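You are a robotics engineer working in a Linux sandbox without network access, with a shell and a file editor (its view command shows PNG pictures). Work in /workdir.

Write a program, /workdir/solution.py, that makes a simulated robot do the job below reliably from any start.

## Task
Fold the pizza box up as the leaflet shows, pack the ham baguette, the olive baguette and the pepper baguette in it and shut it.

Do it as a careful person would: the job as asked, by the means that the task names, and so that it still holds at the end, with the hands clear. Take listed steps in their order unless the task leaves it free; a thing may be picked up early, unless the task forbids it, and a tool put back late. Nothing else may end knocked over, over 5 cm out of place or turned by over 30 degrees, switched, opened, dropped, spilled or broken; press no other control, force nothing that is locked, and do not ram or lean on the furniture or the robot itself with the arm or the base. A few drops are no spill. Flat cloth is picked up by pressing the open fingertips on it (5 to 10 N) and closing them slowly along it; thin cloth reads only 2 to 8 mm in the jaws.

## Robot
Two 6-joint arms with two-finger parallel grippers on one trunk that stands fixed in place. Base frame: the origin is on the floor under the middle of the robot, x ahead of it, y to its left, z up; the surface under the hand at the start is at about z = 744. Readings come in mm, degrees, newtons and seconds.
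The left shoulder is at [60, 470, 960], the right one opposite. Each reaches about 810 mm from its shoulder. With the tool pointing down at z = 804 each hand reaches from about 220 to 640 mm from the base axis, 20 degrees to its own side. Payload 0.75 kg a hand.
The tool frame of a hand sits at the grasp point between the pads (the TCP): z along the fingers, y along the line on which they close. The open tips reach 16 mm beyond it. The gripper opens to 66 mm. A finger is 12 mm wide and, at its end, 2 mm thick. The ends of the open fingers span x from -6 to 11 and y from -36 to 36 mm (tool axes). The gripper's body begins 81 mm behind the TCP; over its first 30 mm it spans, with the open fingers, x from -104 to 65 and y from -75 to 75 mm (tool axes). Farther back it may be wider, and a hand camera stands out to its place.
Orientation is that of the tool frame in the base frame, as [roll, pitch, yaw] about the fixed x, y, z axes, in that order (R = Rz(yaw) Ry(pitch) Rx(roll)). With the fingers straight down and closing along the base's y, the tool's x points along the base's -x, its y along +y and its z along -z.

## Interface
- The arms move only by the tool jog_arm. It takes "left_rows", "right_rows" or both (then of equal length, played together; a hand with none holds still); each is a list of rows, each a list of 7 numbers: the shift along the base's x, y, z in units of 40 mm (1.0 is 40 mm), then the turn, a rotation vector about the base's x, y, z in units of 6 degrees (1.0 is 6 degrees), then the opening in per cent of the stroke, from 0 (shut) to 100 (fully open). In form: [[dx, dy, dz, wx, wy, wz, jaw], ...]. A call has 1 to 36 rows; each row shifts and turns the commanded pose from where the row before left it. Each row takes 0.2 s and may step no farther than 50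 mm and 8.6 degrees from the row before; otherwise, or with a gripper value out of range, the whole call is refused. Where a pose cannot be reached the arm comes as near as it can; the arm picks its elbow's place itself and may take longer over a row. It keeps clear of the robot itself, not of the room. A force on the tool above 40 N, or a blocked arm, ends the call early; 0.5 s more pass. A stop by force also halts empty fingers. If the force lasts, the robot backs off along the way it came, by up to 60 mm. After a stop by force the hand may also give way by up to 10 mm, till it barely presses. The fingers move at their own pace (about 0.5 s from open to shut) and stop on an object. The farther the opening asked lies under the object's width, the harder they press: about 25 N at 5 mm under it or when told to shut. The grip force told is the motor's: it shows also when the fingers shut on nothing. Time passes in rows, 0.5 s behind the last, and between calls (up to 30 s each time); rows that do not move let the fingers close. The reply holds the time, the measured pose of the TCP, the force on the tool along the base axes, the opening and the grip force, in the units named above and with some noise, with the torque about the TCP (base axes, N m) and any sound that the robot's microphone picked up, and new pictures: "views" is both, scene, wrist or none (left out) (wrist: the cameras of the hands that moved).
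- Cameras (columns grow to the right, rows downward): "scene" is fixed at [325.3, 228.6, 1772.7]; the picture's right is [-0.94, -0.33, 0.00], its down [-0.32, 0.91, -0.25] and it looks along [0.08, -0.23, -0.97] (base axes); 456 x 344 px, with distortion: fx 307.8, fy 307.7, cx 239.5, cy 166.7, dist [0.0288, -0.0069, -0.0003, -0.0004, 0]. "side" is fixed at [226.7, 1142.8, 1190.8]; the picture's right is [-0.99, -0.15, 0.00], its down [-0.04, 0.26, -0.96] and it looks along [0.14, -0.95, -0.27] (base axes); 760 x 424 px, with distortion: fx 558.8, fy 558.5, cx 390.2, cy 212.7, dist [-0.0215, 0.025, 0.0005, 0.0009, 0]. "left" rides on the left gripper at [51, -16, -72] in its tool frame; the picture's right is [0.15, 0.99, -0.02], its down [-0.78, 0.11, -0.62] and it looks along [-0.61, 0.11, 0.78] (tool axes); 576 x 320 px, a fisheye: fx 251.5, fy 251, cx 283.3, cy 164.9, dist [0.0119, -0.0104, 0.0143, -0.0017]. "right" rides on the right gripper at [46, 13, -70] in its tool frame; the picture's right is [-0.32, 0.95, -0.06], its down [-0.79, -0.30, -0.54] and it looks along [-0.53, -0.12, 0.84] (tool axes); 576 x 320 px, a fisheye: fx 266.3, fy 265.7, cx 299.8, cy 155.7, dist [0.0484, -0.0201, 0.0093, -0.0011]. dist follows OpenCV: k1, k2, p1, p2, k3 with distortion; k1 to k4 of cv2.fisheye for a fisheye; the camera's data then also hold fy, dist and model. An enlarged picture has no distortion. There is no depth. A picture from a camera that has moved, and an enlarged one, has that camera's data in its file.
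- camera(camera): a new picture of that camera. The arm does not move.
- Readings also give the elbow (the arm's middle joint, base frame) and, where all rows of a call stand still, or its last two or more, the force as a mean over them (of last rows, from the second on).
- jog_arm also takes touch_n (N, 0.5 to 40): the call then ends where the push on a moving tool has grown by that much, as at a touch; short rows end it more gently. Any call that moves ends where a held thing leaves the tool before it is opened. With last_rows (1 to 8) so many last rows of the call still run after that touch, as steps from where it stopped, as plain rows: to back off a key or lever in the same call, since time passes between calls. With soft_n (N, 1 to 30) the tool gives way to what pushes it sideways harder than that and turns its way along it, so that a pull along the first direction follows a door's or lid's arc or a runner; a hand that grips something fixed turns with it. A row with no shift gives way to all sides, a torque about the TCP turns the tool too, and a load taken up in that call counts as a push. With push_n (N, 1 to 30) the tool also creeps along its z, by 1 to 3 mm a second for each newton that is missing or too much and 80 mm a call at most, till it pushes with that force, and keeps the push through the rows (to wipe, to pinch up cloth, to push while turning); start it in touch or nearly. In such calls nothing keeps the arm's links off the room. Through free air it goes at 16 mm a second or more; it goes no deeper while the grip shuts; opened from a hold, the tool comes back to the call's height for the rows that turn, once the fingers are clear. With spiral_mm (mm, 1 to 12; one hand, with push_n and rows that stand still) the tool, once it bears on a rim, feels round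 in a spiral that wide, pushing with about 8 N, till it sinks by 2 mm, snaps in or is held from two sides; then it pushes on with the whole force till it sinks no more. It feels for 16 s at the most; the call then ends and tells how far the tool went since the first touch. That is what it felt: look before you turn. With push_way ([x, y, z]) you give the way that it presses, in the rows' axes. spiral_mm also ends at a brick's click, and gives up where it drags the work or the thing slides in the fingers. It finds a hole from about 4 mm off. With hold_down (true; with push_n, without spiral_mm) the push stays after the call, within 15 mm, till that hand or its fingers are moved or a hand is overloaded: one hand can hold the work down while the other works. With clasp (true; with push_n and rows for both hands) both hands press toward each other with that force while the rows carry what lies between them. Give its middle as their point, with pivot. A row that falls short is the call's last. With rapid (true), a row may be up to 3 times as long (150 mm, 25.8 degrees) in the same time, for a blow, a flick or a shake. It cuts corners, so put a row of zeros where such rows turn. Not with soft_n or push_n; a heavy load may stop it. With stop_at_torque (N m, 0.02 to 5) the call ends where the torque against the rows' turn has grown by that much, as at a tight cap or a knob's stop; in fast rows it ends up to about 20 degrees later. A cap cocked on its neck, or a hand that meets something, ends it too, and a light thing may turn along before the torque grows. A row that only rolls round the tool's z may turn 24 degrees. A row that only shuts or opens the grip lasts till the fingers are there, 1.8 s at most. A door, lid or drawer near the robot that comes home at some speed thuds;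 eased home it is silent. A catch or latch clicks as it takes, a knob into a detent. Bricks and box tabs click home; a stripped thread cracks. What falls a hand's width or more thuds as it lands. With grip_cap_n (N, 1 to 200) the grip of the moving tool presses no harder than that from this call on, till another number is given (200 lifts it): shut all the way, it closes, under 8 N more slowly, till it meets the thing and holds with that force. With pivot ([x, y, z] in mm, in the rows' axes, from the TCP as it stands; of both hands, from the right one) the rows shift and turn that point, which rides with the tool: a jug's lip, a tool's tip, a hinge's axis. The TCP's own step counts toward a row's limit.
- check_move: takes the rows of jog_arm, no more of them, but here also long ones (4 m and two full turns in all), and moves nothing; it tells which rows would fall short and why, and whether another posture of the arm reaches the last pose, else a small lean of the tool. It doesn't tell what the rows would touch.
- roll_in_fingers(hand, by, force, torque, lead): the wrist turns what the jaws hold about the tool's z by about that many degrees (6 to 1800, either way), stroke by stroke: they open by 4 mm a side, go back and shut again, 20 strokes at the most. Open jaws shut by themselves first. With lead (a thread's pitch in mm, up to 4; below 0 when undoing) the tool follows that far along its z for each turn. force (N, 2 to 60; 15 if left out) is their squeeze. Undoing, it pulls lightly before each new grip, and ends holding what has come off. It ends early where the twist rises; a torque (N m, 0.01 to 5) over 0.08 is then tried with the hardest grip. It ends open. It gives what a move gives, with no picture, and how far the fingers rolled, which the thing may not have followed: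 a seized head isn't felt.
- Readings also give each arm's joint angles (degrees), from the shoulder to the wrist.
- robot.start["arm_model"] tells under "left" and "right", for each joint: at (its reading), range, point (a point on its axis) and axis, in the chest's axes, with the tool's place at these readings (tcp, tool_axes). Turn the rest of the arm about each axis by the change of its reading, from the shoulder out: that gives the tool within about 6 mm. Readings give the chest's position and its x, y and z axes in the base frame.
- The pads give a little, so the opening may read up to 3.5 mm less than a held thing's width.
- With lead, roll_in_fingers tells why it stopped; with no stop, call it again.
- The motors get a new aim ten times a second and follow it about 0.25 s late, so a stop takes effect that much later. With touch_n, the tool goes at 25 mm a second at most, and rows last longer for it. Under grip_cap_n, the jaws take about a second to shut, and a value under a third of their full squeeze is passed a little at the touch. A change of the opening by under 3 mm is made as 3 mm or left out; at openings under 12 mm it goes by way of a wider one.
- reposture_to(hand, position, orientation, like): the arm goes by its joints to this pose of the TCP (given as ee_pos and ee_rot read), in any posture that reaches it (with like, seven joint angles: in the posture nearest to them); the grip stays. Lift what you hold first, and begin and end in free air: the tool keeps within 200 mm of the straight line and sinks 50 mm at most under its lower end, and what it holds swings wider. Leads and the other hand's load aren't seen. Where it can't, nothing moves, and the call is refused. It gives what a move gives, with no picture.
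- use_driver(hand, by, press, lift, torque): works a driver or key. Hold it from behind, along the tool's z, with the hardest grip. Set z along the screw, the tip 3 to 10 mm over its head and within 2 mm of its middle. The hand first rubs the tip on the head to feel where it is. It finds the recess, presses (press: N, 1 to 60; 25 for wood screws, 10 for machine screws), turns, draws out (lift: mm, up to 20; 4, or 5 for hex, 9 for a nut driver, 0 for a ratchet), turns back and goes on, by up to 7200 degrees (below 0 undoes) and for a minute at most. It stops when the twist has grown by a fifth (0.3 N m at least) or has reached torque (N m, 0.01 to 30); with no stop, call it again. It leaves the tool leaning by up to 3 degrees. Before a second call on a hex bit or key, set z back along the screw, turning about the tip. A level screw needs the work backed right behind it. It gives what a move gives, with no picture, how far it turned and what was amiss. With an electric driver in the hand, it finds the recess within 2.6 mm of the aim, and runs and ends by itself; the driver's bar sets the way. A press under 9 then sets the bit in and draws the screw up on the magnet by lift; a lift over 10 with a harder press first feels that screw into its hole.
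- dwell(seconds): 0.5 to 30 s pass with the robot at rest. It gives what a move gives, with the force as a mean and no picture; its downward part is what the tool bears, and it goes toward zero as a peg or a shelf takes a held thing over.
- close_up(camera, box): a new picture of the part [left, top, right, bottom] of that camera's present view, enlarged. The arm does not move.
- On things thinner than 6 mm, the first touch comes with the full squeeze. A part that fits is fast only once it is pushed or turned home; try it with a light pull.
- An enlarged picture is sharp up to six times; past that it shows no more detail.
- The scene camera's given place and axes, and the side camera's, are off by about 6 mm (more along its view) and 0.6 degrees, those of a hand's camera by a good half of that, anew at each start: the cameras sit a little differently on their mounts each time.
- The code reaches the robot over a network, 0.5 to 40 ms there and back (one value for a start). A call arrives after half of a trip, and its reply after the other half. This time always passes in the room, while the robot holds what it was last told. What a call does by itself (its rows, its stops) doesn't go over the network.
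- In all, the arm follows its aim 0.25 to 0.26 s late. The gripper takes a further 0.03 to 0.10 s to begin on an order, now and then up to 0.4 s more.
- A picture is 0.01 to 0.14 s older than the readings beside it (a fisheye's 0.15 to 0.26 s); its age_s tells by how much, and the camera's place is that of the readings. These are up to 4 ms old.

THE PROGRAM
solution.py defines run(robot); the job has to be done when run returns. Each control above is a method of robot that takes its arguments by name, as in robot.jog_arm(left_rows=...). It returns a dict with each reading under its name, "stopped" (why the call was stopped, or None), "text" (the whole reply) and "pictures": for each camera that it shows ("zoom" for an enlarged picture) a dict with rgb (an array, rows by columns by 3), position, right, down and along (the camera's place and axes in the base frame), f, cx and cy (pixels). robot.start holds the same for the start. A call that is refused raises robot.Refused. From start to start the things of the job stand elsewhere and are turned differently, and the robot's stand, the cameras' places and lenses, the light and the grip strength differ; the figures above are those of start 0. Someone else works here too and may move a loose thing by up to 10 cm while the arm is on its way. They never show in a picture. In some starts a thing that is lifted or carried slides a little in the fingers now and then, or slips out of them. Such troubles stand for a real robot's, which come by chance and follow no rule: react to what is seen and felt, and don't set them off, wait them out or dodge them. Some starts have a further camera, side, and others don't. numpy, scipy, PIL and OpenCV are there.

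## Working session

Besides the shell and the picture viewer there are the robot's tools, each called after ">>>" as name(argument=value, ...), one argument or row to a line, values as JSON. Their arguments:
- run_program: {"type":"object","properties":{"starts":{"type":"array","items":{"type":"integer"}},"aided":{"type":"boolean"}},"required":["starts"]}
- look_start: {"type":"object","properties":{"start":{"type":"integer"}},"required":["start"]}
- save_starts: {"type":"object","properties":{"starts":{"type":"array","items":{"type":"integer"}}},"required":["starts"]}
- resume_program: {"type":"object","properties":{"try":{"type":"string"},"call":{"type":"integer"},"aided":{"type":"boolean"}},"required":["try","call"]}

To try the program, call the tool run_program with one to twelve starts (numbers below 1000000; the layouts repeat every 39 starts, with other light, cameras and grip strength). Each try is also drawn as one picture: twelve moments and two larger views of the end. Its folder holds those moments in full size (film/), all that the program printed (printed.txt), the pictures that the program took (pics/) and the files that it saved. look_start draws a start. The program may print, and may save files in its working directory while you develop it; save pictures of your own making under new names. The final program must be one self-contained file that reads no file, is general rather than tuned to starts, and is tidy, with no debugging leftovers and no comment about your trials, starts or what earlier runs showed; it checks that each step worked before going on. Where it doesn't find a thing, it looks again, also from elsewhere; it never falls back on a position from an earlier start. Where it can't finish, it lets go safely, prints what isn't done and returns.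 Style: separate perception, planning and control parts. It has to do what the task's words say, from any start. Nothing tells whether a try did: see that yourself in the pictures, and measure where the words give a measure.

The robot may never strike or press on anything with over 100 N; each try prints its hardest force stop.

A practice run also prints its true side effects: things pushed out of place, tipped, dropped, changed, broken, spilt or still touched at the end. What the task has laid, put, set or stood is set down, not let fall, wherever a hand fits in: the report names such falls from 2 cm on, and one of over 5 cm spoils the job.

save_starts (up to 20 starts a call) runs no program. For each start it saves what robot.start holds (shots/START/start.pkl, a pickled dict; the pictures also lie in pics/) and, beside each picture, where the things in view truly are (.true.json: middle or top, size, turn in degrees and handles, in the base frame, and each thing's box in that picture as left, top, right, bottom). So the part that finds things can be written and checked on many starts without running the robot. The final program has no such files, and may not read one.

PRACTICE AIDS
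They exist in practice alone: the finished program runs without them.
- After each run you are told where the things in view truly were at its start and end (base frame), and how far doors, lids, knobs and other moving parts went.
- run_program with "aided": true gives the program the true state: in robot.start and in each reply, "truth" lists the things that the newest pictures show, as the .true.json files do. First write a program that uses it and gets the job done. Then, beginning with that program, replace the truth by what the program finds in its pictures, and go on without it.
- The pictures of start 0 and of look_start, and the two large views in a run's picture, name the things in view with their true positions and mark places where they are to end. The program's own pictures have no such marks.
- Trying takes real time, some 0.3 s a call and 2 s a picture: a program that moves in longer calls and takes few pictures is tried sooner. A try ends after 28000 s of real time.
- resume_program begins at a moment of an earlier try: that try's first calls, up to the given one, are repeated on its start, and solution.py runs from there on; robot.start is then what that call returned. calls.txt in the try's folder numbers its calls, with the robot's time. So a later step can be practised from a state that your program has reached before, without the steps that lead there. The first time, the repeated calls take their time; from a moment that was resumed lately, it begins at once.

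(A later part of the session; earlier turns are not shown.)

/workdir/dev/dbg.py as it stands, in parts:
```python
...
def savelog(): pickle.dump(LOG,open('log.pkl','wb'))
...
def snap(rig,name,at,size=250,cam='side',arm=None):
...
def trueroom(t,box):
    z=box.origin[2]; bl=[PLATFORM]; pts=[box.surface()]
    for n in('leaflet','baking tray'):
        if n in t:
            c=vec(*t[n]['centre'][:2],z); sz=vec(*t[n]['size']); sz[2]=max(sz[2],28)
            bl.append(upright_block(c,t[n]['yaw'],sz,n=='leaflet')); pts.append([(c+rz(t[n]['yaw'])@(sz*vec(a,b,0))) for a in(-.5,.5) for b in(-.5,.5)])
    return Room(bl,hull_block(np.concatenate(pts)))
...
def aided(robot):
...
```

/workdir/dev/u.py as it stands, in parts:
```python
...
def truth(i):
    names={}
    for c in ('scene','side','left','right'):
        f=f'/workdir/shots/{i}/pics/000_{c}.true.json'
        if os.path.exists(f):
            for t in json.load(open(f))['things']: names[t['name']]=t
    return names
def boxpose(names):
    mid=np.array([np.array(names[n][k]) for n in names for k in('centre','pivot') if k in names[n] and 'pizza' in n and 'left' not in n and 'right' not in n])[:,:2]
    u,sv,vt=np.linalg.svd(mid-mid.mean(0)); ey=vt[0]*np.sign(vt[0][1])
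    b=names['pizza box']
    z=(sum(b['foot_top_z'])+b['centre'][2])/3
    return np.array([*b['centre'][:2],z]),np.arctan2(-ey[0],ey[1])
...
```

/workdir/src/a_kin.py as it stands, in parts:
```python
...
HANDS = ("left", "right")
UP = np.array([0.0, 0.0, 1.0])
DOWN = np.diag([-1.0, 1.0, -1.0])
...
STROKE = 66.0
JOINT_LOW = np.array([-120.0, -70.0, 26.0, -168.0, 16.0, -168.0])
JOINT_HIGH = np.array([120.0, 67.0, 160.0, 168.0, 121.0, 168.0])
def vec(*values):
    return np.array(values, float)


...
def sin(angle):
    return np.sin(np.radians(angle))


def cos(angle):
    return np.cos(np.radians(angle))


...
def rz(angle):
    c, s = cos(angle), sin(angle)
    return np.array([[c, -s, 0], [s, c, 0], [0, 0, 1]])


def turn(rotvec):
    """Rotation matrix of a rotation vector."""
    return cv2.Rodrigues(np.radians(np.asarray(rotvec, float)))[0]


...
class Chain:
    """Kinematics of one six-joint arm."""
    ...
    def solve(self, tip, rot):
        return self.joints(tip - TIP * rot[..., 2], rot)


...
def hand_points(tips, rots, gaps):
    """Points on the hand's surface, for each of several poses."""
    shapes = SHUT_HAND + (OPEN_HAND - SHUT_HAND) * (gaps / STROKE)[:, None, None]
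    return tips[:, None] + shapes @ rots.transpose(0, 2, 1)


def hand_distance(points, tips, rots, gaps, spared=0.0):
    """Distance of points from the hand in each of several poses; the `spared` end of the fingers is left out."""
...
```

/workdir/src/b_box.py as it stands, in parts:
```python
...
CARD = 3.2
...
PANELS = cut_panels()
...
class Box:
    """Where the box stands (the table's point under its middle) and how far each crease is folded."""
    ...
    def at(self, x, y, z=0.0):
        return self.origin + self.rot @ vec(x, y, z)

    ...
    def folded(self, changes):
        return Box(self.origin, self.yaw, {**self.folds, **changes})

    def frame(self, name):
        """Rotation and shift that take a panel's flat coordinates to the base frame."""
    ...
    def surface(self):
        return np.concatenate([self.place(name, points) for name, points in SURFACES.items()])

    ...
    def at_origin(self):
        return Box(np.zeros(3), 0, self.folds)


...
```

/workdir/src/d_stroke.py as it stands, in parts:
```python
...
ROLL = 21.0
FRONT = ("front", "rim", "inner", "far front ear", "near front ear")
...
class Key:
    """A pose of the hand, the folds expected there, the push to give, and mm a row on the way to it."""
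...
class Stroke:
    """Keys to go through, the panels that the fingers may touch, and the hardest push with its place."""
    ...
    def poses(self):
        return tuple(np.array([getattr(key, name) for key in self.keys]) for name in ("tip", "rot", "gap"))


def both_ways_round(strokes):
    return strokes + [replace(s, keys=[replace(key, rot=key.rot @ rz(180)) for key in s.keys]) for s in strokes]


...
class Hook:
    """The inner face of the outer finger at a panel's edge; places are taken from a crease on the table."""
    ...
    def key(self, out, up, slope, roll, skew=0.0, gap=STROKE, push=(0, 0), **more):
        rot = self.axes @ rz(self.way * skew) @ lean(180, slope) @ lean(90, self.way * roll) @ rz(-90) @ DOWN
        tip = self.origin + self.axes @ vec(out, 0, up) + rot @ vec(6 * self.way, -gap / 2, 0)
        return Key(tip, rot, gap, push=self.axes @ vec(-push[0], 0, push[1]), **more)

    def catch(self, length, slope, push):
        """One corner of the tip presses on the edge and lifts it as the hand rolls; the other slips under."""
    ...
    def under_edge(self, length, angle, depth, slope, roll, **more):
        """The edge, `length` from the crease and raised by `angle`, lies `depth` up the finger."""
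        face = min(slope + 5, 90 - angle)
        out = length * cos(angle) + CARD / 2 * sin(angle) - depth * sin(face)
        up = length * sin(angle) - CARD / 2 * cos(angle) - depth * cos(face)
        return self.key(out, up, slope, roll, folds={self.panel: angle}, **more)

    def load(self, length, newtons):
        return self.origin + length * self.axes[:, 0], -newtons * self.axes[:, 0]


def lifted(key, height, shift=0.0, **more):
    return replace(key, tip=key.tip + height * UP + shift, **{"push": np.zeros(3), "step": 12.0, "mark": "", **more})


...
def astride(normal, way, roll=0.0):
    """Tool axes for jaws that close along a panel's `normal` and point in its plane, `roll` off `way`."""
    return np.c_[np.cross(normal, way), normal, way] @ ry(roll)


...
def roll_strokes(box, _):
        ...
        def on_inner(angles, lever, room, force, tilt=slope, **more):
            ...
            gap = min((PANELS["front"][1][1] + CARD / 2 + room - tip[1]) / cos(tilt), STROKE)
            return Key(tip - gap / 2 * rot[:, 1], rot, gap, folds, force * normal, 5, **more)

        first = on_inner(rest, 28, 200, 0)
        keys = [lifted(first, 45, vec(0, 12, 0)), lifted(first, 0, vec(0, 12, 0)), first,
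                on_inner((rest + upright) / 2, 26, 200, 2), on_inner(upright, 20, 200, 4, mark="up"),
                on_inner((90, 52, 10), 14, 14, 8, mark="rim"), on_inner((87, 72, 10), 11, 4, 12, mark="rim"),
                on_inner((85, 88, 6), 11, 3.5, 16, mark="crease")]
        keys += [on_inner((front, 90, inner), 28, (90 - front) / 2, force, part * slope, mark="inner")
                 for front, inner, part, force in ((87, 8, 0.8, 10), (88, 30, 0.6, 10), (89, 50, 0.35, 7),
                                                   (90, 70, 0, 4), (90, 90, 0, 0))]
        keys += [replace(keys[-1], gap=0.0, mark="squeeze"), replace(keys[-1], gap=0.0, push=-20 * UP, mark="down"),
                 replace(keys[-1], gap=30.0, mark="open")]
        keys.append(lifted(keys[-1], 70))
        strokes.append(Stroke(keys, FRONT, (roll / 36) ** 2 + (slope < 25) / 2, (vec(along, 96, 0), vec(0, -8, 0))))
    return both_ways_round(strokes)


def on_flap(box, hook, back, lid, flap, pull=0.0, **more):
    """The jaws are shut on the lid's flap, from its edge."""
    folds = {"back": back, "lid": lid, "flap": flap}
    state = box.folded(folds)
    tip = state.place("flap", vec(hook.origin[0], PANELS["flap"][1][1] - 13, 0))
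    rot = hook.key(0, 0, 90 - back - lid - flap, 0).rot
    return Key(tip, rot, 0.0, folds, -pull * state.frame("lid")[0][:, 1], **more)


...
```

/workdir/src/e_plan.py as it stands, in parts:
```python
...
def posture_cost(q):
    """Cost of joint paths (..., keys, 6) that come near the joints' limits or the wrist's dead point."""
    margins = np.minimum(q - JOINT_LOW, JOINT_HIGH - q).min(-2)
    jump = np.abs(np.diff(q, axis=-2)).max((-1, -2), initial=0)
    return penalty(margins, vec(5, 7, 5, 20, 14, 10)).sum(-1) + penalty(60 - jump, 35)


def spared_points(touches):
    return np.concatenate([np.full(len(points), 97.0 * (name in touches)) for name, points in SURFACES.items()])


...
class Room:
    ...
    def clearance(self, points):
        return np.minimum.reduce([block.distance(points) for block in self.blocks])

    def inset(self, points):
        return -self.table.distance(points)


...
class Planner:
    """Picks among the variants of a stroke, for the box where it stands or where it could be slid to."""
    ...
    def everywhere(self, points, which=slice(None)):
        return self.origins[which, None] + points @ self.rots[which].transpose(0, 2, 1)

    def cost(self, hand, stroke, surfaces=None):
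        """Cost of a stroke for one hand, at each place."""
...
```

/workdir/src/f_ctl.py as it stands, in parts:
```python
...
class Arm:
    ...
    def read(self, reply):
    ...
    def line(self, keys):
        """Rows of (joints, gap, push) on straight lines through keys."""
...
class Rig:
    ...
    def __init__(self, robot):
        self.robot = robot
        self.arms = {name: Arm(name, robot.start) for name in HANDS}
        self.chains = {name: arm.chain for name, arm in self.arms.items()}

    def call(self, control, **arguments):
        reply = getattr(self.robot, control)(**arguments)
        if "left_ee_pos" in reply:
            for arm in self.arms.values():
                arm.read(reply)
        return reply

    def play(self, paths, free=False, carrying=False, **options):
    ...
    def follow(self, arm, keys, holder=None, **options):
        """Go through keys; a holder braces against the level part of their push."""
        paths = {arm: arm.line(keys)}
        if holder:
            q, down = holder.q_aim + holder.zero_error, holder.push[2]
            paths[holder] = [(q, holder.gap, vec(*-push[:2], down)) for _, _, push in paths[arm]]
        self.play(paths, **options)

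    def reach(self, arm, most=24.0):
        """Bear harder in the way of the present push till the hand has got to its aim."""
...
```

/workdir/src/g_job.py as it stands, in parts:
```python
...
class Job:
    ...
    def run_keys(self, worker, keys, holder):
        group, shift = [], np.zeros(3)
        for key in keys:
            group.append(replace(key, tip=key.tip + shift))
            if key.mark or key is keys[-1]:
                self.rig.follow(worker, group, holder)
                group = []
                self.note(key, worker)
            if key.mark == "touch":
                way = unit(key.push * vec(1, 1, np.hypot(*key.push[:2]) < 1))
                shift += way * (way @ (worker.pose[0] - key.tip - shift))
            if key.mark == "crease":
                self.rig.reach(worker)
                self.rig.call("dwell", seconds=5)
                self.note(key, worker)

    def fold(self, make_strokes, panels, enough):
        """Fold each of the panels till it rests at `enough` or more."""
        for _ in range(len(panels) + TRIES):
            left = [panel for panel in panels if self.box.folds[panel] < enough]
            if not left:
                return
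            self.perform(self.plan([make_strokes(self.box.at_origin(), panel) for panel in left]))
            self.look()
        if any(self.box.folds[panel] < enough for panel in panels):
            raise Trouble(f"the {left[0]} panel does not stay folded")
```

```bash
cd /workdir && python3 - <<'E'
p='src/d_stroke.py'; s=open(p).read()
a=s.index("        keys += [on_inner((front, 90, inner), 28"); b=s.index("        keys.append(lifted(keys[-1], 70))\n        strokes.append(Stroke(keys, FRONT, (roll / 36)")
s=s[:a]+'''        for front, inner, lever, part, force in ((87, 8, 27, 0.8, 7), (88, 30, 27, 0.6, 8), (89, 50, 27, 0.35, 5),
                                                 (90, 66, 28, 0, 3), (90, 66, 43, 0, 0)):
            keys.append(on_inner((front, 90, inner), lever, (90 - front) / 2, force, part * slope, mark="inner"))
        keys.append(replace(on_inner((90, 90, 90), 39, 0, 0, 0), gap=0.0, mark="tabs"))
        keys.append(replace(keys[-1], gap=30.0, mark=""))
'''+s[b:]
a=s.index("def on_flap")
s=s[:a]+'''def on_panel(box, panel, spot, way, folds, roll=0.0, gap=0.0, **more):
    """Jaws astride a panel with their tips at `spot`, pointing in `way` (both in the flat cut's axes)."""
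    rot, shift = box.folded(folds).frame(panel)
    return Key(rot @ spot + shift, astride(rot[:, 2], rot @ way, roll), gap, folds, **more)


def on_flap(box, along, back, lid, flap, pull=0.0, roll=0.0, **more):
    key = on_panel(box, "flap", PANELS["flap"][1] + vec(along, -12, 0), vec(0, 1, 0),
                   {"back": back, "lid": lid, "flap": flap}, roll, **more)
    return replace(key, push=-pull * key.rot[:, 2])


def back_strokes(box, _):
    """Catch the lid's flap, grip it, and pull back wall and lid upright."""
    strokes = []
    for along, way, slope in product((-35, 0, 35), (1, -1), (20, 12)):
        hook = Hook(box, "back", along, way)
        keys = hook.catch(269, slope, 11)
        for length, angle, depth, tilt, roll, push in ((269, 3, 4, 34, ROLL, 6), (268, 10, 12, 50, 12, 2),
                                                       (267, 24, 27, 60, 0, 0)):
            keys.append(hook.under_edge(length, angle, depth, tilt, roll, push=(push, 0), step=3 + angle / 3, mark="up"))
        keys.append(on_flap(box, along, 14, 12, 3, step=5, mark="grip"))
        keys += [on_flap(box, along, back, lid, 0, pull, step=20, mark="pull")
                 for back, lid, pull in ((36, 6, 6), (54, 3, 5), (72, 2, 3), (91, 8, 1))]
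        keys[-1].mark = "set"
        keys += [on_flap(box, along, back, lid, 0, step=24) for back, lid in ((72, 5), (53, 1))]
        keys.append(replace(keys[-1], gap=STROKE, step=8))
        keys.append(lifted(keys[-1], 0, -50 * keys[-1].rot[:, 2]))
        strokes.append(Stroke(keys, ("lid", "flap"), (20 - slope) / 20, hook.load(269, 11)))
    return both_ways_round(strokes)


def wing_strokes(box, wing):
    """Grip a wing from above and turn it in."""
    _, crease, way, _ = PANELS[wing]
    up = -box.frame("lid")[0][:, 1]
    strokes = []
    for roll in (12, 20, 28):
        keys = [on_panel(box, wing, crease + 21 * way + vec(0, -36, 0), vec(0, 1, 0), {wing: angle}, way[0] * roll)
                for angle in (*np.linspace(box.folds[wing], 110, 7), 85, 60)]
        keys[-3].mark = "set"
        first, last = replace(keys[0], gap=44.0), replace(keys[-1], gap=24.0)
        keys = [lifted(first, 0, 65 * up), first, *keys, last, lifted(last, 0, 65 * up)]
        strokes.append(Stroke(keys, (wing, "lid", "flap"), abs(roll - 16) / 20))
    return both_ways_round(strokes)


def pinch_strokes(box, wing):
    """With one finger behind the lid and one on a wing's edge, pinch the wing nearly flat."""
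    middle, axes = box.crease(wing)
    out, inside, up = axes[:, 0], axes[:, 2], -box.frame("lid")[0][:, 1]
    rest = box.folds[wing]
    strokes = []
    for roll in (-15, 0, 15):
        def pinch(angle, room=0.0, **more):
            skew = np.interp(angle, (75, 140), (30, 0))
            normal, across = cos(skew) * inside + sin(skew) * out, cos(skew) * out - sin(skew) * inside
            edge = 40 * (cos(angle) * out + sin(angle) * inside) + (CARD / 2 + room) * normal
            edge += np.interp(angle, (75, 140), (0, 9)) * across
            gap = min((edge @ inside + CARD / 2 + 24 * sin(skew) + room) / cos(skew), STROKE)
            rot = astride(normal, -up, roll)
            return Key(middle + 68 * up + edge - gap / 2 * normal + 36 * rot[:, 2], rot, gap, {wing: angle}, **more)

        keys = [pinch(angle, step=4, mark="pinch") for angle in np.linspace(rest, 165, 7)]
        keys[-1].mark = "set"
        first, last = pinch(rest, 8), replace(pinch(140, 18), folds={wing: 95})
        keys = [lifted(first, 0, 110 * up), first, *keys, last, lifted(last, 0, 110 * up)]
        strokes.append(Stroke(keys, (wing, "lid", "flap"), abs(roll) / 30, (middle + 60 * up, -4 * out)))
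    return both_ways_round(strokes)


def flap_strokes(box, _):
    """Grip the flap and turn it in."""
    back, lid, flap = (box.folds[name] for name in ("back", "lid", "flap"))
    strokes = []
    for along, roll, most in product((-30, 0, 30), (-20, 0, 20), (120, 105, 90)):
        keys = [on_flap(box, along, back - 18 * t, lid, flap + t * (most - flap), roll=roll, step=12)
                for t in np.linspace(0, 1, 8)]
        keys[-1].mark = "set"
        keys += [on_flap(box, along, back - 18 * t, lid, most * (0.58 + 0.42 * t), roll=roll, step=12) for t in (0.5, 0)]
        first, last = replace(keys[0], gap=50.0), replace(keys[-1], gap=40.0)
        keys = [lifted(first, 0, -55 * first.rot[:, 2]), first, *keys, last, lifted(last, 0, -55 * last.rot[:, 2])]
        strokes.append(Stroke(keys, ("lid", "flap"), (120 - most) / 15 + abs(roll) / 40))
    return both_ways_round(strokes)
'''
open(p,'w').write(s)
p='src/g_job.py'; s=open(p).read()
s=s.replace('''                self.rig.reach(worker)
                self.rig.call("dwell", seconds=5)
                self.note(key, worker)
''','''                self.rig.reach(worker)
            if key.mark in ("crease", "set"):
                self.rig.call("dwell", seconds=5)
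            if key.mark == "tabs":
                self.seat_tabs(worker, holder)

    def seat_tabs(self, worker, holder):
        """Squeeze the double wall shut, then hold it lightly so that the tabs can drop into their slots."""
        grip = worker.aim
        for push in ((0, 0, 5), (0, 6, 5), (0, 12, 5), (0, 12, -8), (0, 18, 5)):
            if worker.width > 10:
                self.rig.follow(worker, [replace(grip, push=self.box.rot @ push)] * 4, holder)
                self.note(grip, worker)
        for squeeze, tilt in ((10, 0), (9, 4), (7, 4), (7, 0), (6, 6)):
            if self.rig.clicks < 2:
                key = replace(grip, rot=turn(tilt * self.box.rot[:, 0]) @ grip.rot, push=-8 * UP)
                self.rig.follow(worker, [key] * 10, holder, grip_cap_n=squeeze)
                self.note(grip, worker)
        self.rig.follow(worker, [replace(grip, gap=16.0)], holder, grip_cap_n=200)
''')
open(p,'w').write(s)
p='src/f_ctl.py'; s=open(p).read()
s=s.replace('''        self.chains = {name: arm.chain for name, arm in self.arms.items()}
''','''        self.chains = {name: arm.chain for name, arm in self.arms.items()}
        self.clicks = 0
''').replace('''                arm.read(reply)
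        return reply''','''                arm.read(reply)
        self.clicks += sum(line.count("click") for line in reply["text"].splitlines() if line.startswith("heard"))
        return reply''')
open(p,'w').write(s)
E
cat > dev/e16.py <<'E'
def run(robot):
    try:
        job=aided(robot)
        job.fold(roll_strokes,('inner',),80)
        job.fold(ear_strokes,('near back ear','far back ear'),55)
        job.fold(back_strokes,('back',),35)
        job.fold(wing_strokes,('near wing','far wing'),45)
        job.fold(pinch_strokes,('near wing','far wing'),86)
        job.fold(flap_strokes,('flap',),45)
    finally:
        snap(job.rig,'end',job.box.at(0,-100,100),500); savelog()
E
RES=033:69 ./mk dev/e16.py && T=40 ./dry | cut -c1-110
```

```text
 plan front P=1 0.4s 0.1 [353. -92.] 7 left sc0.1 [-15. 208.] hold [-25. -66.] [-0.   0.7]
 plan near back ear P=1 0.3s 2.4 [353. -92.] 7 right sc0.0 [-101. -124.] hold [25. 33.] [ 0.  -0.3]
 plan far back ear P=1 0.2s 2.8 [353. -92.] 7 right sc0.0 [ 114. -118.] hold [0. 0.] [ 0.4 -0.2]
 plan far back ear P=1 0.2s 2.8 [353. -92.] 7 right sc0.0 [ 114. -118.] hold [0. 0.] [ 0.4 -0.2]
 plan lid P=1 0.0s None
 plan lid P=764 0.4s None
Traceback (most recent call last):
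  File "/workdir/dev/dry.py", line 39, in <module>
    try: run(Fake()); print('dry ok',len(LOG),'calls',round(T[0]),'s')
  File "/workdir/solution.py", line 1231, in run
    job.fold(back_strokes,('back',),35)
  File "/workdir/solution.py", line 1120, in fold
    self.perform(self.plan([make_strokes(self.box.at_origin(), panel) for panel in left]))
  File "/workdir/solution.py", line 1071, in plan
    raise Trouble("the hands find no room for the next fold")
Trouble: the hands find no room for the next fold
```

```bash
cd /workdir && cat > dev/why.py <<'E'
import glob,pickle,os
from dev.u import start,truth,boxpose
os.makedirs('/tmp/dry',exist_ok=True); os.chdir('/tmp/dry')
exec(''.join(open(f).read() for f in sorted(glob.glob('/workdir/src/[a-y]_*.py')))+open('/workdir/dev/dbg.py').read())
np.set_printoptions(precision=0)
CH={h:Chain([60,470 if h=='left' else -470,960]) for h in HANDS}
TRAY=dict(dict.fromkeys(PANELS,0.),**{k:89. for k in('far','near',*FRONT)},**{'far back ear':75,'near back ear':75})
def room_of(n):
    t=truth(n); o,a=boxpose(t); t.setdefault('leaflet',{'centre': [703.0, -77.0, 864.0], 'size': [420.0, 193.0, 265.0], 'yaw': -78.0}); return trueroom(t,Box(o-1.6*UP,np.degrees(a)))
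def why(box,room,hand,strokes,show=None):
    P=Planner(CH,room,box); rows=[]
    for i,s in enumerate(strokes):
        tips,rots,gaps=s.poses(); q=CH[hand].solve(P.everywhere(tips)[0],box.rot@rots); pts=hand_points(tips,rots,gaps)
        sf=np.array([P.surface(k.folds) for k in s.keys]); card=np.where(sf[...,2]>CARD,hand_distance(sf,tips,rots,gaps,spared_points(s.touches)),999).min(1)
        w=box.origin+pts@box.rot.T
        rows.append((np.nan_to_num(np.minimum(q-JOINT_LOW,JOINT_HIGH-q),nan=-99).min(),i,np.c_[q,tips,gaps,card,pts[:,8:,2].min(1),room.clearance(w).min(1),room.inset(w[:,:4]).min(1)],posture_cost(q),P.cost(hand,s)))
    r=max(rows,key=lambda r:r[0]) if show is None else rows[show]
    print('variant',r[1],'margin',round(r[0]),r[3],r[4],'| q, tip, gap, card, floor, room, inset'); print(np.nan_to_num(r[2],nan=999).round().astype(int))
E
cat > /tmp/a.py <<'E'
from dev.why import *
b=Box([353,-92,731],7,TRAY); why(b,room_of(12),'right',back_strokes(b.at_origin(),0))
E
./py /tmp/a.py
```

```text
variant 2 margin 8 inf [inf] | q, tip, gap, card, floor, room, inset
[[  -8   14  132   33   39  151  -34 -343   53   66  165   66   80  -49]
 [  -8   20  133   38   34  144  -34 -343   20   66  151   33   79  -49]
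 [  -8   22  133   39   33  143  -34 -343   11   66  150   25   79  -49]
 [  -6   22  133   40   32  143  -34 -335   11   66  145   25   78  -42]
 [  -6   26  124   28   45  154  -34 -335   12   66  151   22  100  -41]
 [  -5   31  115   22   58  160  -34 -335   13   66  153   19  124  -41]
 [  -3   32  114   17   60  155  -41 -333   13   66  139   19  127  -41]
 [  -9   34  111   25   69  141  -41 -337   31   66   37   24  131  -41]
 [ -17   32  115   38   75  126  -41 -331   66   66   37   46  112  -28]
 [ -19   22  125   52   78  120  -41 -300  126   66   40  100   86   -1]
 [ -22   29  122   52   78  -64  -35 -317   99    0   46   80  126    3]
 [ -11    9  126   48   72  -45  -35 -279  159    0   46  169  124   27]
 [   5   -4  123   36   66  -18  -35 -230  203    0   46  221  146   49]
 [  28   -4  112   16   67   15  -35 -165  233    0   46  260  153   49]
 [  53   15   85   -6   87   46  -35  -65  241    0   46  270  147   49]
 [  31   -3  110   13   68   20  -35 -155  236    0   46  264  153   49]
 [   2   -2  124   39   67  -24  -35 -239  197    0   46  213  136   49]
 [   2   -2  124   39   67  -24  -35 -239  197   66   46  194  136   35]
 [  -4   -5  119   36   77  -23  -35 -269  237   66   70  234  163   16]]
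```

```bash
cd /workdir && python3 - <<'E'
p='src/d_stroke.py'; s=open(p).read()
s=s.replace("self.way * roll) @ rz(-90) @ DOWN\n        tip = self.origin + self.axes @ vec(out, 0, up) + rot @ vec(6 * self.way, -gap / 2, 0)","self.way * roll) @ rz(90) @ DOWN\n        tip = self.origin + self.axes @ vec(out, 0, up) + rot @ vec(-6 * self.way, gap / 2, 0)")
s=s.replace("((269, 3, 4, 34, ROLL, 6), (268, 10, 12, 50, 12, 2),\n                                                       (267, 24, 27, 60, 0, 0))","((269, 3, 4, 34, ROLL, 6), (268, 10, 12, 50, 12, 2),\n                                                       (267, 22, 27, 60, 0, 0))")
open(p,'w').write(s)
p='dev/dbg.py'; s=open(p).read()
s=s.replace("pts=[box.surface()]","pts=[box.surface(),box.surface()+vec(0,-120,0)]")
open(p,'w').write(s)
E
RES=033:69 ./mk dev/e16.py && T=40 ./dry | cut -c1-110 | grep -v "^  "
```

```text
 plan front P=1 0.4s 0.1 [353. -92.] 7 left sc0.1 [-15. 208.] hold [-25. -66.] [-0.   0.7]
 plan near back ear P=1 0.3s 2.4 [353. -92.] 7 right sc0.0 [-101. -124.] hold [25. 33.] [ 0.  -0.3]
 plan far back ear P=1 0.2s 2.8 [353. -92.] 7 right sc0.0 [ 114. -118.] hold [0. 0.] [ 0.4 -0.2]
 plan far back ear P=1 0.2s 2.8 [353. -92.] 7 right sc0.0 [ 114. -118.] hold [0. 0.] [ 0.4 -0.2]
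 plan lid P=1 0.2s 0.4 [353. -92.] 7 right sc0.0 [  36. -343.] hold [25.  0.] [ 0.  -0.5]
 plan near wing P=1 0.2s 2.5 [353. -92.] 7 right sc0.2 [-108. -192.] hold [0. 0.] [ 0.  -0.5]
 plan far wing P=1 0.0s None
 plan far wing P=1 0.0s None
 plan far wing P=1473 2.1s 5.6 [ 317. -142.] 16 right sc0.2 [ 108. -192.] hold [ 0. 33.] [ 0.  -0.3]
 plan far wing P=1 0.2s 3.5 [ 317. -142.] 16 right sc0.2 [ 108. -192.] hold [-25.   0.] [-0.1 -0.5]
 plan near wing P=1 0.0s None
 plan far wing P=1 0.0s None
 plan near wing P=1570 0.1s None
 plan far wing P=1570 0.1s None
Traceback (most recent call last):
Trouble: the hands find no room for the next fold
```

```bash
cd /workdir && cat > /tmp/a.py <<'E'
from dev.why import *
b=Box([353,-92,731],7,TRAY).folded({'back':52,'lid':1}); why(b,room_of(12),'right',wing_strokes(b.at_origin(),'far wing'))
b=b.folded({'far wing':62,'near wing':62}); why(b,room_of(12),'right',pinch_strokes(b.at_origin(),'far wing'))
E
./py /tmp/a.py
```

```text
variant 0 margin 32 0.008236893784539547 [inf] | q, tip, gap, card, floor, room, inset
[[   4   31   77   35   89  -13  108 -242  193   44   58  193  181  153]
 [   8   35   81   37   80  -15  108 -203  141   44   -5  141  148  187]
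 [   8   35   81   37   80  -15  108 -203  141    0   -5  154  148  202]
 [  10   33   81   34   79  -30  107 -198  145    0   -6  162  162  206]
 [  12   31   83   31   76  -45  104 -193  149    0   -6  165  187  203]
 [  14   28   87   29   72  -61   99 -189  152    0   -7  169  196  199]
 [  15   24   92   28   67  -79   93 -187  153    0   -8  173  213  194]
 [  15   20   97   28   61  -97   87 -186  154    0   -9  175  216  189]
 [  15   17  103   30   56 -117   80 -187  153    0   -4  172  201  181]
 [  15   22   95   28   63  -90   89 -186  154    0   -9  175  221  191]
 [  14   27   88   29   71  -66   98 -188  152    0   -7  170  200  198]
 [  14   27   88   29   71  -66   98 -188  152   24   -7  166  200  187]
 [   9   23   84   27   80  -66   98 -227  204   24   56  218  233  176]]
variant 1 margin 41 0.0 [inf] | q, tip, gap, card, floor, room, inset
[[   1   17   90   37   80   15   94 -255  235   66   91  230  240  152]
 [  10   24   98   42   63   11   94 -188  147   66    0  142  189  177]
 [   9   24   99   42   63   11   92 -191  145   58    0  142  190  176]
 [  10   22  101   43   62    8   82 -189  146   60    0  143  199  166]
 [  10   21  102   43   62    0   77 -188  147   53    0  145  205  166]
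 [  10   21  104   43   62   -8   72 -188  147   45   -4  148  207  166]
 [  10   20  105   43   61  -16   68 -189  146   35  -10  151  211  165]
 [  10   19  106   44   61  -22   62 -192  144   24  -14  153  204  161]
 [   9   19  108   44   60  -23   58 -196  141   14  -18  153  200  156]
 [  10   20  105   43   61  -21   66 -190  146   65  -15  142  207  163]
 [   0   12   98   38   78  -17   66 -256  234   65   91  230  215  155]]
```

```bash
cd /workdir && python3 - <<'E'
p='src/d_stroke.py'; s=open(p).read()
s=s.replace("vec(0, -36, 0)","vec(0, -46, 0)")
s=s.replace("    for roll in (-15, 0, 15):\n        def pinch","    for roll, depth in product((-24, -12, 0, 12, 24), (26, 16)):\n        def pinch").replace("+ 36 * rot[:, 2], rot, gap","+ depth * rot[:, 2], rot, gap").replace("abs(roll) / 30, (middle + 60","abs(roll) / 30 + (depth < 20), (middle + 60").replace("110 * up","100 * up")
open(p,'w').write(s)
E
RES=033:69 ./mk dev/e16.py && T=40 ./dry | cut -c1-110 | grep -v "^  "
```

```text
dry ok 175 calls 261 s
 plan front P=1 0.4s 0.1 [353. -92.] 7 left sc0.1 [-15. 208.] hold [-25. -66.] [-0.   0.7]
 plan near back ear P=1 0.3s 2.4 [353. -92.] 7 right sc0.0 [-101. -124.] hold [25. 33.] [ 0.  -0.3]
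 plan far back ear P=1 0.3s 2.8 [353. -92.] 7 right sc0.0 [ 114. -118.] hold [0. 0.] [ 0.4 -0.2]
 plan far back ear P=1 0.3s 2.8 [353. -92.] 7 right sc0.0 [ 114. -118.] hold [0. 0.] [ 0.4 -0.2]
 plan lid P=1 0.3s 0.4 [353. -92.] 7 right sc0.0 [  36. -343.] hold [25.  0.] [ 0.  -0.5]
 plan near wing P=1 0.2s 0.3 [353. -92.] 7 right sc0.2 [-108. -198.] hold [0. 0.] [ 0.  -0.5]
 plan far wing P=1 0.2s 1.6 [353. -92.] 7 right sc0.6 [ 108. -198.] hold [0. 0.] [ 0.  -0.5]
 plan far wing P=1 0.2s 1.6 [353. -92.] 7 right sc0.6 [ 108. -198.] hold [0. 0.] [ 0.  -0.5]
 plan near wing P=1 0.2s 1.7 [353. -92.] 7 right sc0.0 [ -94. -182.] hold [  0. -33.] [ 0.  -0.5]
 plan far wing P=1 0.2s 4.7 [353. -92.] 7 right sc1.8 [  88. -186.] hold [  0. -33.] [ 0.  -0.5]
 plan far wing P=1 0.2s 4.7 [353. -92.] 7 right sc1.8 [  88. -186.] hold [  0. -33.] [ 0.  -0.5]
 plan far wing P=1480 2.7s 3.1 [341. -17.] -20 right sc0.0 [  94. -182.] hold [  0. -66.] [ 0.  -0.3]
 plan far wing P=1 0.3s 1.1 [341. -17.] -20 right sc0.0 [  94. -182.] hold [  0. -66.] [ 0.  -0.3]
 plan lid P=1 0.3s 1.0 [341. -17.] -20 right sc0.5 [  30. -226.] hold [0. 0.] [ 0.  -0.3]
```

```bash
cd /workdir && wc -l src/*.py dev/*.py && cat src/a_kin.py src/b_box.py
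```

```text
  180 src/a_kin.py
  130 src/b_box.py
  277 src/d_stroke.py
  223 src/e_plan.py
  206 src/f_ctl.py
  107 src/g_job.py
  101 dev/dbg.py
   40 dev/dry.py
   21 dev/e1.py
   23 dev/e10.py
    5 dev/e11.py
   11 dev/e12.py
    8 dev/e13.py
   11 dev/e14.py
    7 dev/e15.py
   11 dev/e16.py
   21 dev/e2.py
   19 dev/e3.py
   40 dev/e4.py
   30 dev/e5.py
   49 dev/e6.py
   41 dev/e7.py
   19 dev/e8.py
    9 dev/e9.py
   43 dev/fit0.py
   12 dev/fit1.py
   10 dev/forces.py
   17 dev/kin0.py
   32 dev/lib0.py
    5 dev/res.py
   13 dev/shape.py
   12 dev/top.py
   37 dev/u.py
   18 dev/why.py
 1788 total
import re
from dataclasses import dataclass, field, replace
from itertools import product

import cv2
import numpy as np
from scipy.ndimage import map_coordinates
from scipy.optimize import least_squares
from scipy.spatial.transform import Rotation

# ======================================================================================
# Geometry and kinematics (millimetres and degrees throughout)
# ======================================================================================

HANDS = ("left", "right")
UP = np.array([0.0, 0.0, 1.0])
DOWN = np.diag([-1.0, 1.0, -1.0])
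FLANGE = np.array([[0.0, 0.0, 1.0], [0.0, 1.0, 0.0], [-1.0, 0.0, 0.0]])
UPPER_ARM = np.array([60.0, 0.0, 300.0])
FOREARM = 300.0
HAND = 199.8
TIP = 16.0
STROKE = 66.0
JOINT_LOW = np.array([-120.0, -70.0, 26.0, -168.0, 16.0, -168.0])
JOINT_HIGH = np.array([120.0, 67.0, 160.0, 168.0, 121.0, 168.0])


def vec(*values):
    return np.array(values, float)


def unit(v):
    return v / np.maximum(np.linalg.norm(v, axis=-1, keepdims=True), 1e-12)


def sin(angle):
    return np.sin(np.radians(angle))


def cos(angle):
    return np.cos(np.radians(angle))


def atan2(y, x):
    return np.degrees(np.arctan2(y, x))


def wrap(angle, period=360.0):
    return (angle + period / 2) % period - period / 2


def rx(angle):
    c, s = cos(angle), sin(angle)
    return np.array([[1, 0, 0], [0, c, -s], [0, s, c]])


def ry(angle):
    c, s = cos(angle), sin(angle)
    return np.array([[c, 0, s], [0, 1, 0], [-s, 0, c]])


def rz(angle):
    c, s = cos(angle), sin(angle)
    return np.array([[c, -s, 0], [s, c, 0], [0, 0, 1]])


def turn(rotvec):
    """Rotation matrix of a rotation vector."""
    return cv2.Rodrigues(np.radians(np.asarray(rotvec, float)))[0]


def turn_of(matrix):
    """Rotation vector of a rotation matrix."""
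    return np.degrees(Rotation.from_matrix(matrix).as_rotvec())


def lean(heading, tilt):
    """Rotation that swings a downward tool's tip by `tilt` towards `heading`."""
    return turn(tilt * vec(sin(heading), -cos(heading), 0))


class Chain:
    """Kinematics of one six-joint arm."""

    def __init__(self, shoulder):
        self.shoulder = np.asarray(shoulder, float)

    def frames(self, q):
        """Points on and directions of the joint axes, then the TCP's place and axes."""
        r0 = rz(q[0])
        elbow = self.shoulder + r0 @ ry(q[1]) @ UPPER_ARM
        r2 = r0 @ ry(q[1] + q[2] - 90)
        wrist = elbow + FOREARM * r2[:, 0]
        r4 = r2 @ rx(q[3]) @ ry(q[4])
        points = np.array([self.shoulder, self.shoulder, elbow, wrist, wrist, wrist])
        axes = np.array([UP, r0[:, 1], r0[:, 1], r2[:, 0], r4[:, 1], r4[:, 0]])
        return points, axes, wrist + HAND * r4[:, 0], r4 @ rx(q[5]) @ FLANGE

    def pose(self, q):
        return self.frames(q)[2:]

    def jacobian(self, q):
        points, axes, tcp, _ = self.frames(q)
        return np.c_[np.radians(np.cross(axes, tcp - points)), axes].T

    def gravity(self, q):
        """Approximate torque of the arm's own weight on each joint."""
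        points, axes, tcp, rot = self.frames(q)
        masses = ((0.79, points[1] + 0.69 * (points[2] - points[1]), 2),
                  (0.73, points[2] + 0.62 * (points[3] - points[2]), 3),
                  (0.72, tcp + rot @ vec(-10, 0, -100), 6))
        torque = np.zeros(6)
        for mass, centre, n in masses:
            arm = centre - points[:n]
            torque[:n] += 9.81e-3 * mass * (arm[:, 0] * axes[:n, 1] - arm[:, 1] * axes[:n, 0])
        return torque

    def joints(self, tcp, rot):
        """Joint angles (elbow up, wrist bent down) for any number of poses; NaN if out of reach."""
        wrist = tcp - HAND * rot[..., 2] - self.shoulder
        upper, span = np.linalg.norm(UPPER_ARM), np.linalg.norm(wrist, axis=-1)
        span = np.where((span > 60) & (span < upper + FOREARM - 0.5), span, np.nan)
        crook = atan2(UPPER_ARM[0], UPPER_ARM[2])
        rise = np.degrees(np.arccos((upper ** 2 + span ** 2 - FOREARM ** 2) / (2 * upper * span)))
        bend = np.degrees(np.arccos((upper ** 2 + FOREARM ** 2 - span ** 2) / (2 * upper * FOREARM)))
        q0 = atan2(wrist[..., 1], wrist[..., 0])
        q1 = 90 - atan2(wrist[..., 2], np.hypot(wrist[..., 0], wrist[..., 1])) - rise - crook
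        q2 = 180 - bend + crook
        c0, s0, c2, s2 = (f(a)[..., None] for a in (q0, q1 + q2 - 90) for f in (cos, sin))
        x, y, z = np.moveaxis(rot @ FLANGE.T, -2, 0)
        x, y = c0 * x + s0 * y, c0 * y - s0 * x
        x, z = c2 * x - s2 * z, s2 * x + c2 * z
        q4 = atan2(np.hypot(x[..., 1], x[..., 2]), x[..., 0])
        return np.stack([q0, q1, q2, atan2(y[..., 0], -z[..., 0]), q4, atan2(x[..., 1], x[..., 2])], -1)

    def tip_pose(self, q):
        tcp, rot = self.pose(q)
        return tcp + TIP * rot[:, 2], rot

    def solve(self, tip, rot):
        return self.joints(tip - TIP * rot[..., 2], rot)


# The hand's rail, motor, bracket and camera, as blocks in tool axes from between the fingertips.
HAND_PARTS = np.array([[[-30, -75, -121], [30, 75, -97]], [[-33, -33, -250], [33, 33, -121]],
                       [[-104, -22, -158], [-30, 22, -108]], [[30, -28, -115], [66, 28, -78]]], float)


def finger_size(depth):
    """Half the width, and the thickness, of a finger so far behind its tip."""
    return np.minimum(6 + 0.35 * depth, 27), np.minimum(2 + 0.43 * depth, 26)


def finger_points(gap, depths):
    return np.array([(sx * finger_size(d)[0], sy * (gap / 2 + finger_size(d)[1]), -d)
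                     for d in depths for sx in (-1, 1) for sy in (-1, 1)])


BODY_POINTS = np.array([corner for part in HAND_PARTS for corner in product(*part.T)]
                       + [(x, y, -97) for x in (-30, 30) for y in (-40, 0, 40)]
                       + [(x, y, -185) for x in (-33, 33) for y in (-33, 33)] + [(0, -75, -97), (0, 75, -97)])
SHUT_HAND, OPEN_HAND = (np.r_[finger_points(gap, (0, 15, 32, 57)), BODY_POINTS] for gap in (0, STROKE))


def hand_points(tips, rots, gaps):
    """Points on the hand's surface, for each of several poses."""
    shapes = SHUT_HAND + (OPEN_HAND - SHUT_HAND) * (gaps / STROKE)[:, None, None]
    return tips[:, None] + shapes @ rots.transpose(0, 2, 1)


def hand_distance(points, tips, rots, gaps, spared=0.0):
    """Distance of points from the hand in each of several poses; the `spared` end of the fingers is left out."""
    x, y, z = np.moveaxis((points - tips[:, None]) @ rots, -1, 0)
    width, thickness = finger_size(np.maximum(-z, 0))
    beyond = np.abs(y) - gaps[:, None] / 2
    distance = np.maximum.reduce([np.abs(x) - width, -beyond, beyond - thickness, z + spared, -97 - z])
    for low, high in HAND_PARTS:
        faces = [np.maximum(a - v, v - b) for v, a, b in zip((x, y, z), low, high)]
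        distance = np.minimum(distance, np.maximum.reduce(faces))
    return distance

# ======================================================================================
# The box: its cut, in the frame of its base (x to the far side, y to the front wall)
# ======================================================================================

CARD = 3.2


def mirrored(half):
    return half + [(-x, y) for x, y in reversed(half)]


def cut_panels():
    """Each panel's parent, a point on its crease, its way from the crease, and its flat outline."""
    panels = {
        "base": (None, (0, 0), (0, 1), mirrored([(91.5, -96.5), (91.5, 96.5)])),
        "front": ("base", (0, 96.5), (0, 1), mirrored([(93, 96.5), (93, 144.5)])),
        "rim": ("front", (0, 144.5), (0, 1), mirrored([(88.6, 144.5), (88.6, 151.4)])),
        "inner": ("rim", (0, 151.4), (0, 1), mirrored([(88.6, 151.4), (86, 196.4)])),
        "back": ("base", (0, -96.5), (0, -1), mirrored([(91, -145), (91, -96.5)])),
        "lid": ("back", (0, -145), (0, -1), mirrored([(87.3, -326.2), (87.3, -145)])),
        "flap": ("lid", (0, -326.2), (0, -1), mirrored([(70.7, -365.3), (82, -326.2)]))}
    for s, side in ((1, "far"), (-1, "near")):
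        for name, parent, crease, way, outline in (
                (side, "base", (91.5, 0), (1, 0), [(91.5, -93.2), (139.5, -93.2), (139.5, 93.2), (91.5, 93.2)]),
                (side + " front ear", side, (116.3, 93.2), (0, 1),
                 [(94.8, 93.2), (137.9, 93.2), (137.9, 132.5), (128, 152.3), (94.8, 152.3)]),
                (side + " back ear", side, (116.3, -93.2), (0, -1),
                 [(94.8, -147.5), (128, -147.5), (137.9, -129), (137.9, -93.2), (94.8, -93.2)]),
                (side + " wing", "lid", (87.3, -236), (1, 0),
                 [(87.3, -318.5), (127.2, -304.3), (127.2, -194), (120.5, -180), (112, -166.5), (102.5, -156.5),
                  (87.3, -150.5)])):
            panels[name] = (parent, (s * crease[0], crease[1]), (s * way[0], way[1]),
                            [(s * x, y) for x, y in outline][::s])
    return {name: (parent, vec(*crease, 0), vec(*way, 0), np.c_[outline, np.zeros(len(outline))])
            for name, (parent, crease, way, outline) in panels.items()}


def outline_points(outline, step):
    """Points along a closed outline, and the outward normal at each."""
    points, normals = [], []
    for a, b in zip(outline, np.roll(outline, -1, 0)):
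        count = int(np.ceil(np.linalg.norm(b - a) / step))
        points += [a + (b - a) * (i + 0.5) / count for i in range(count)]
        normals += [np.cross(unit(b - a), UP)] * count
    return np.array(points), np.array(normals)


PANELS = cut_panels()
SURFACES = {name: np.concatenate([outline, outline_points(outline, 10)[0],
                                  outline_points((outline + outline.mean(0)) / 2, 30)[0]])
            for name, (_, _, _, outline) in PANELS.items()}


class Box:
    """Where the box stands (the table's point under its middle) and how far each crease is folded."""

    def __init__(self, origin, yaw, folds=None):
        self.origin, self.yaw = np.array(origin, float), float(yaw)
        self.folds = dict(folds or dict.fromkeys(PANELS, 0.0))

    @property
    def rot(self):
        return rz(self.yaw)

    def at(self, x, y, z=0.0):
        return self.origin + self.rot @ vec(x, y, z)

    def local(self, points):
        return (points - self.origin) @ self.rot

    def folded(self, changes):
        return Box(self.origin, self.yaw, {**self.folds, **changes})

    def frame(self, name):
        """Rotation and shift that take a panel's flat coordinates to the base frame."""
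        parent, crease, way, _ = PANELS[name]
        if parent is None:
            return self.rot, self.origin + CARD / 2 * UP
        rot, shift = self.frame(parent)
        fold = turn(self.folds[name] * vec(way[1], -way[0], 0))
        return rot @ fold, shift + rot @ (crease - fold @ crease)

    def place(self, name, points):
        rot, shift = self.frame(name)
        return np.asarray(points, float) @ rot.T + shift


    def crease(self, name):
        """A crease's middle and its axes: out to the unfolded panel, along the crease, and to the inside."""
        parent, crease, way, _ = PANELS[name]
        return self.place(parent, crease), self.frame(parent)[0] @ np.c_[way, np.cross(UP, way), UP]

    def surface(self):
        return np.concatenate([self.place(name, points) for name, points in SURFACES.items()])

    def standing(self):
        return [wall for wall in ("far", "near", "front") if self.folds[wall] > 65]

    def at_origin(self):
        return Box(np.zeros(3), 0, self.folds)


class Block:
    """A convex obstacle, as planes with outward normals."""

    def __init__(self, normals, points):
        self.normals = unit(np.array(normals, float))
        self.offsets = (self.normals * points).sum(1)

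    def distance(self, points):
        return (points @ self.normals.T - self.offsets).max(-1)


def upright_block(centre, yaw, size, slanted=False):
    """A block standing on `centre`; a slanted one slopes down to its own -y edge."""
    normals = np.r_[np.eye(3), -np.eye(3)[:2]]
    points = normals * size * vec(0.5, 0.5, 1)
    if slanted:
        normals[4] = 0, -size[2], size[1]
    return Block(normals @ rz(yaw).T, centre + points @ rz(yaw).T)


def hull_block(points):
    """The upright prism round points."""
    corners = points[cv2.convexHull(points[:, :2].astype(np.float32), returnPoints=False)[:, 0]]
    return Block(np.cross(np.roll(corners, -1, 0) - corners, UP), corners)


PLATFORM = Block([(1, 0, 0), UP], [vec(172, 0, 0), 838 * UP])
```

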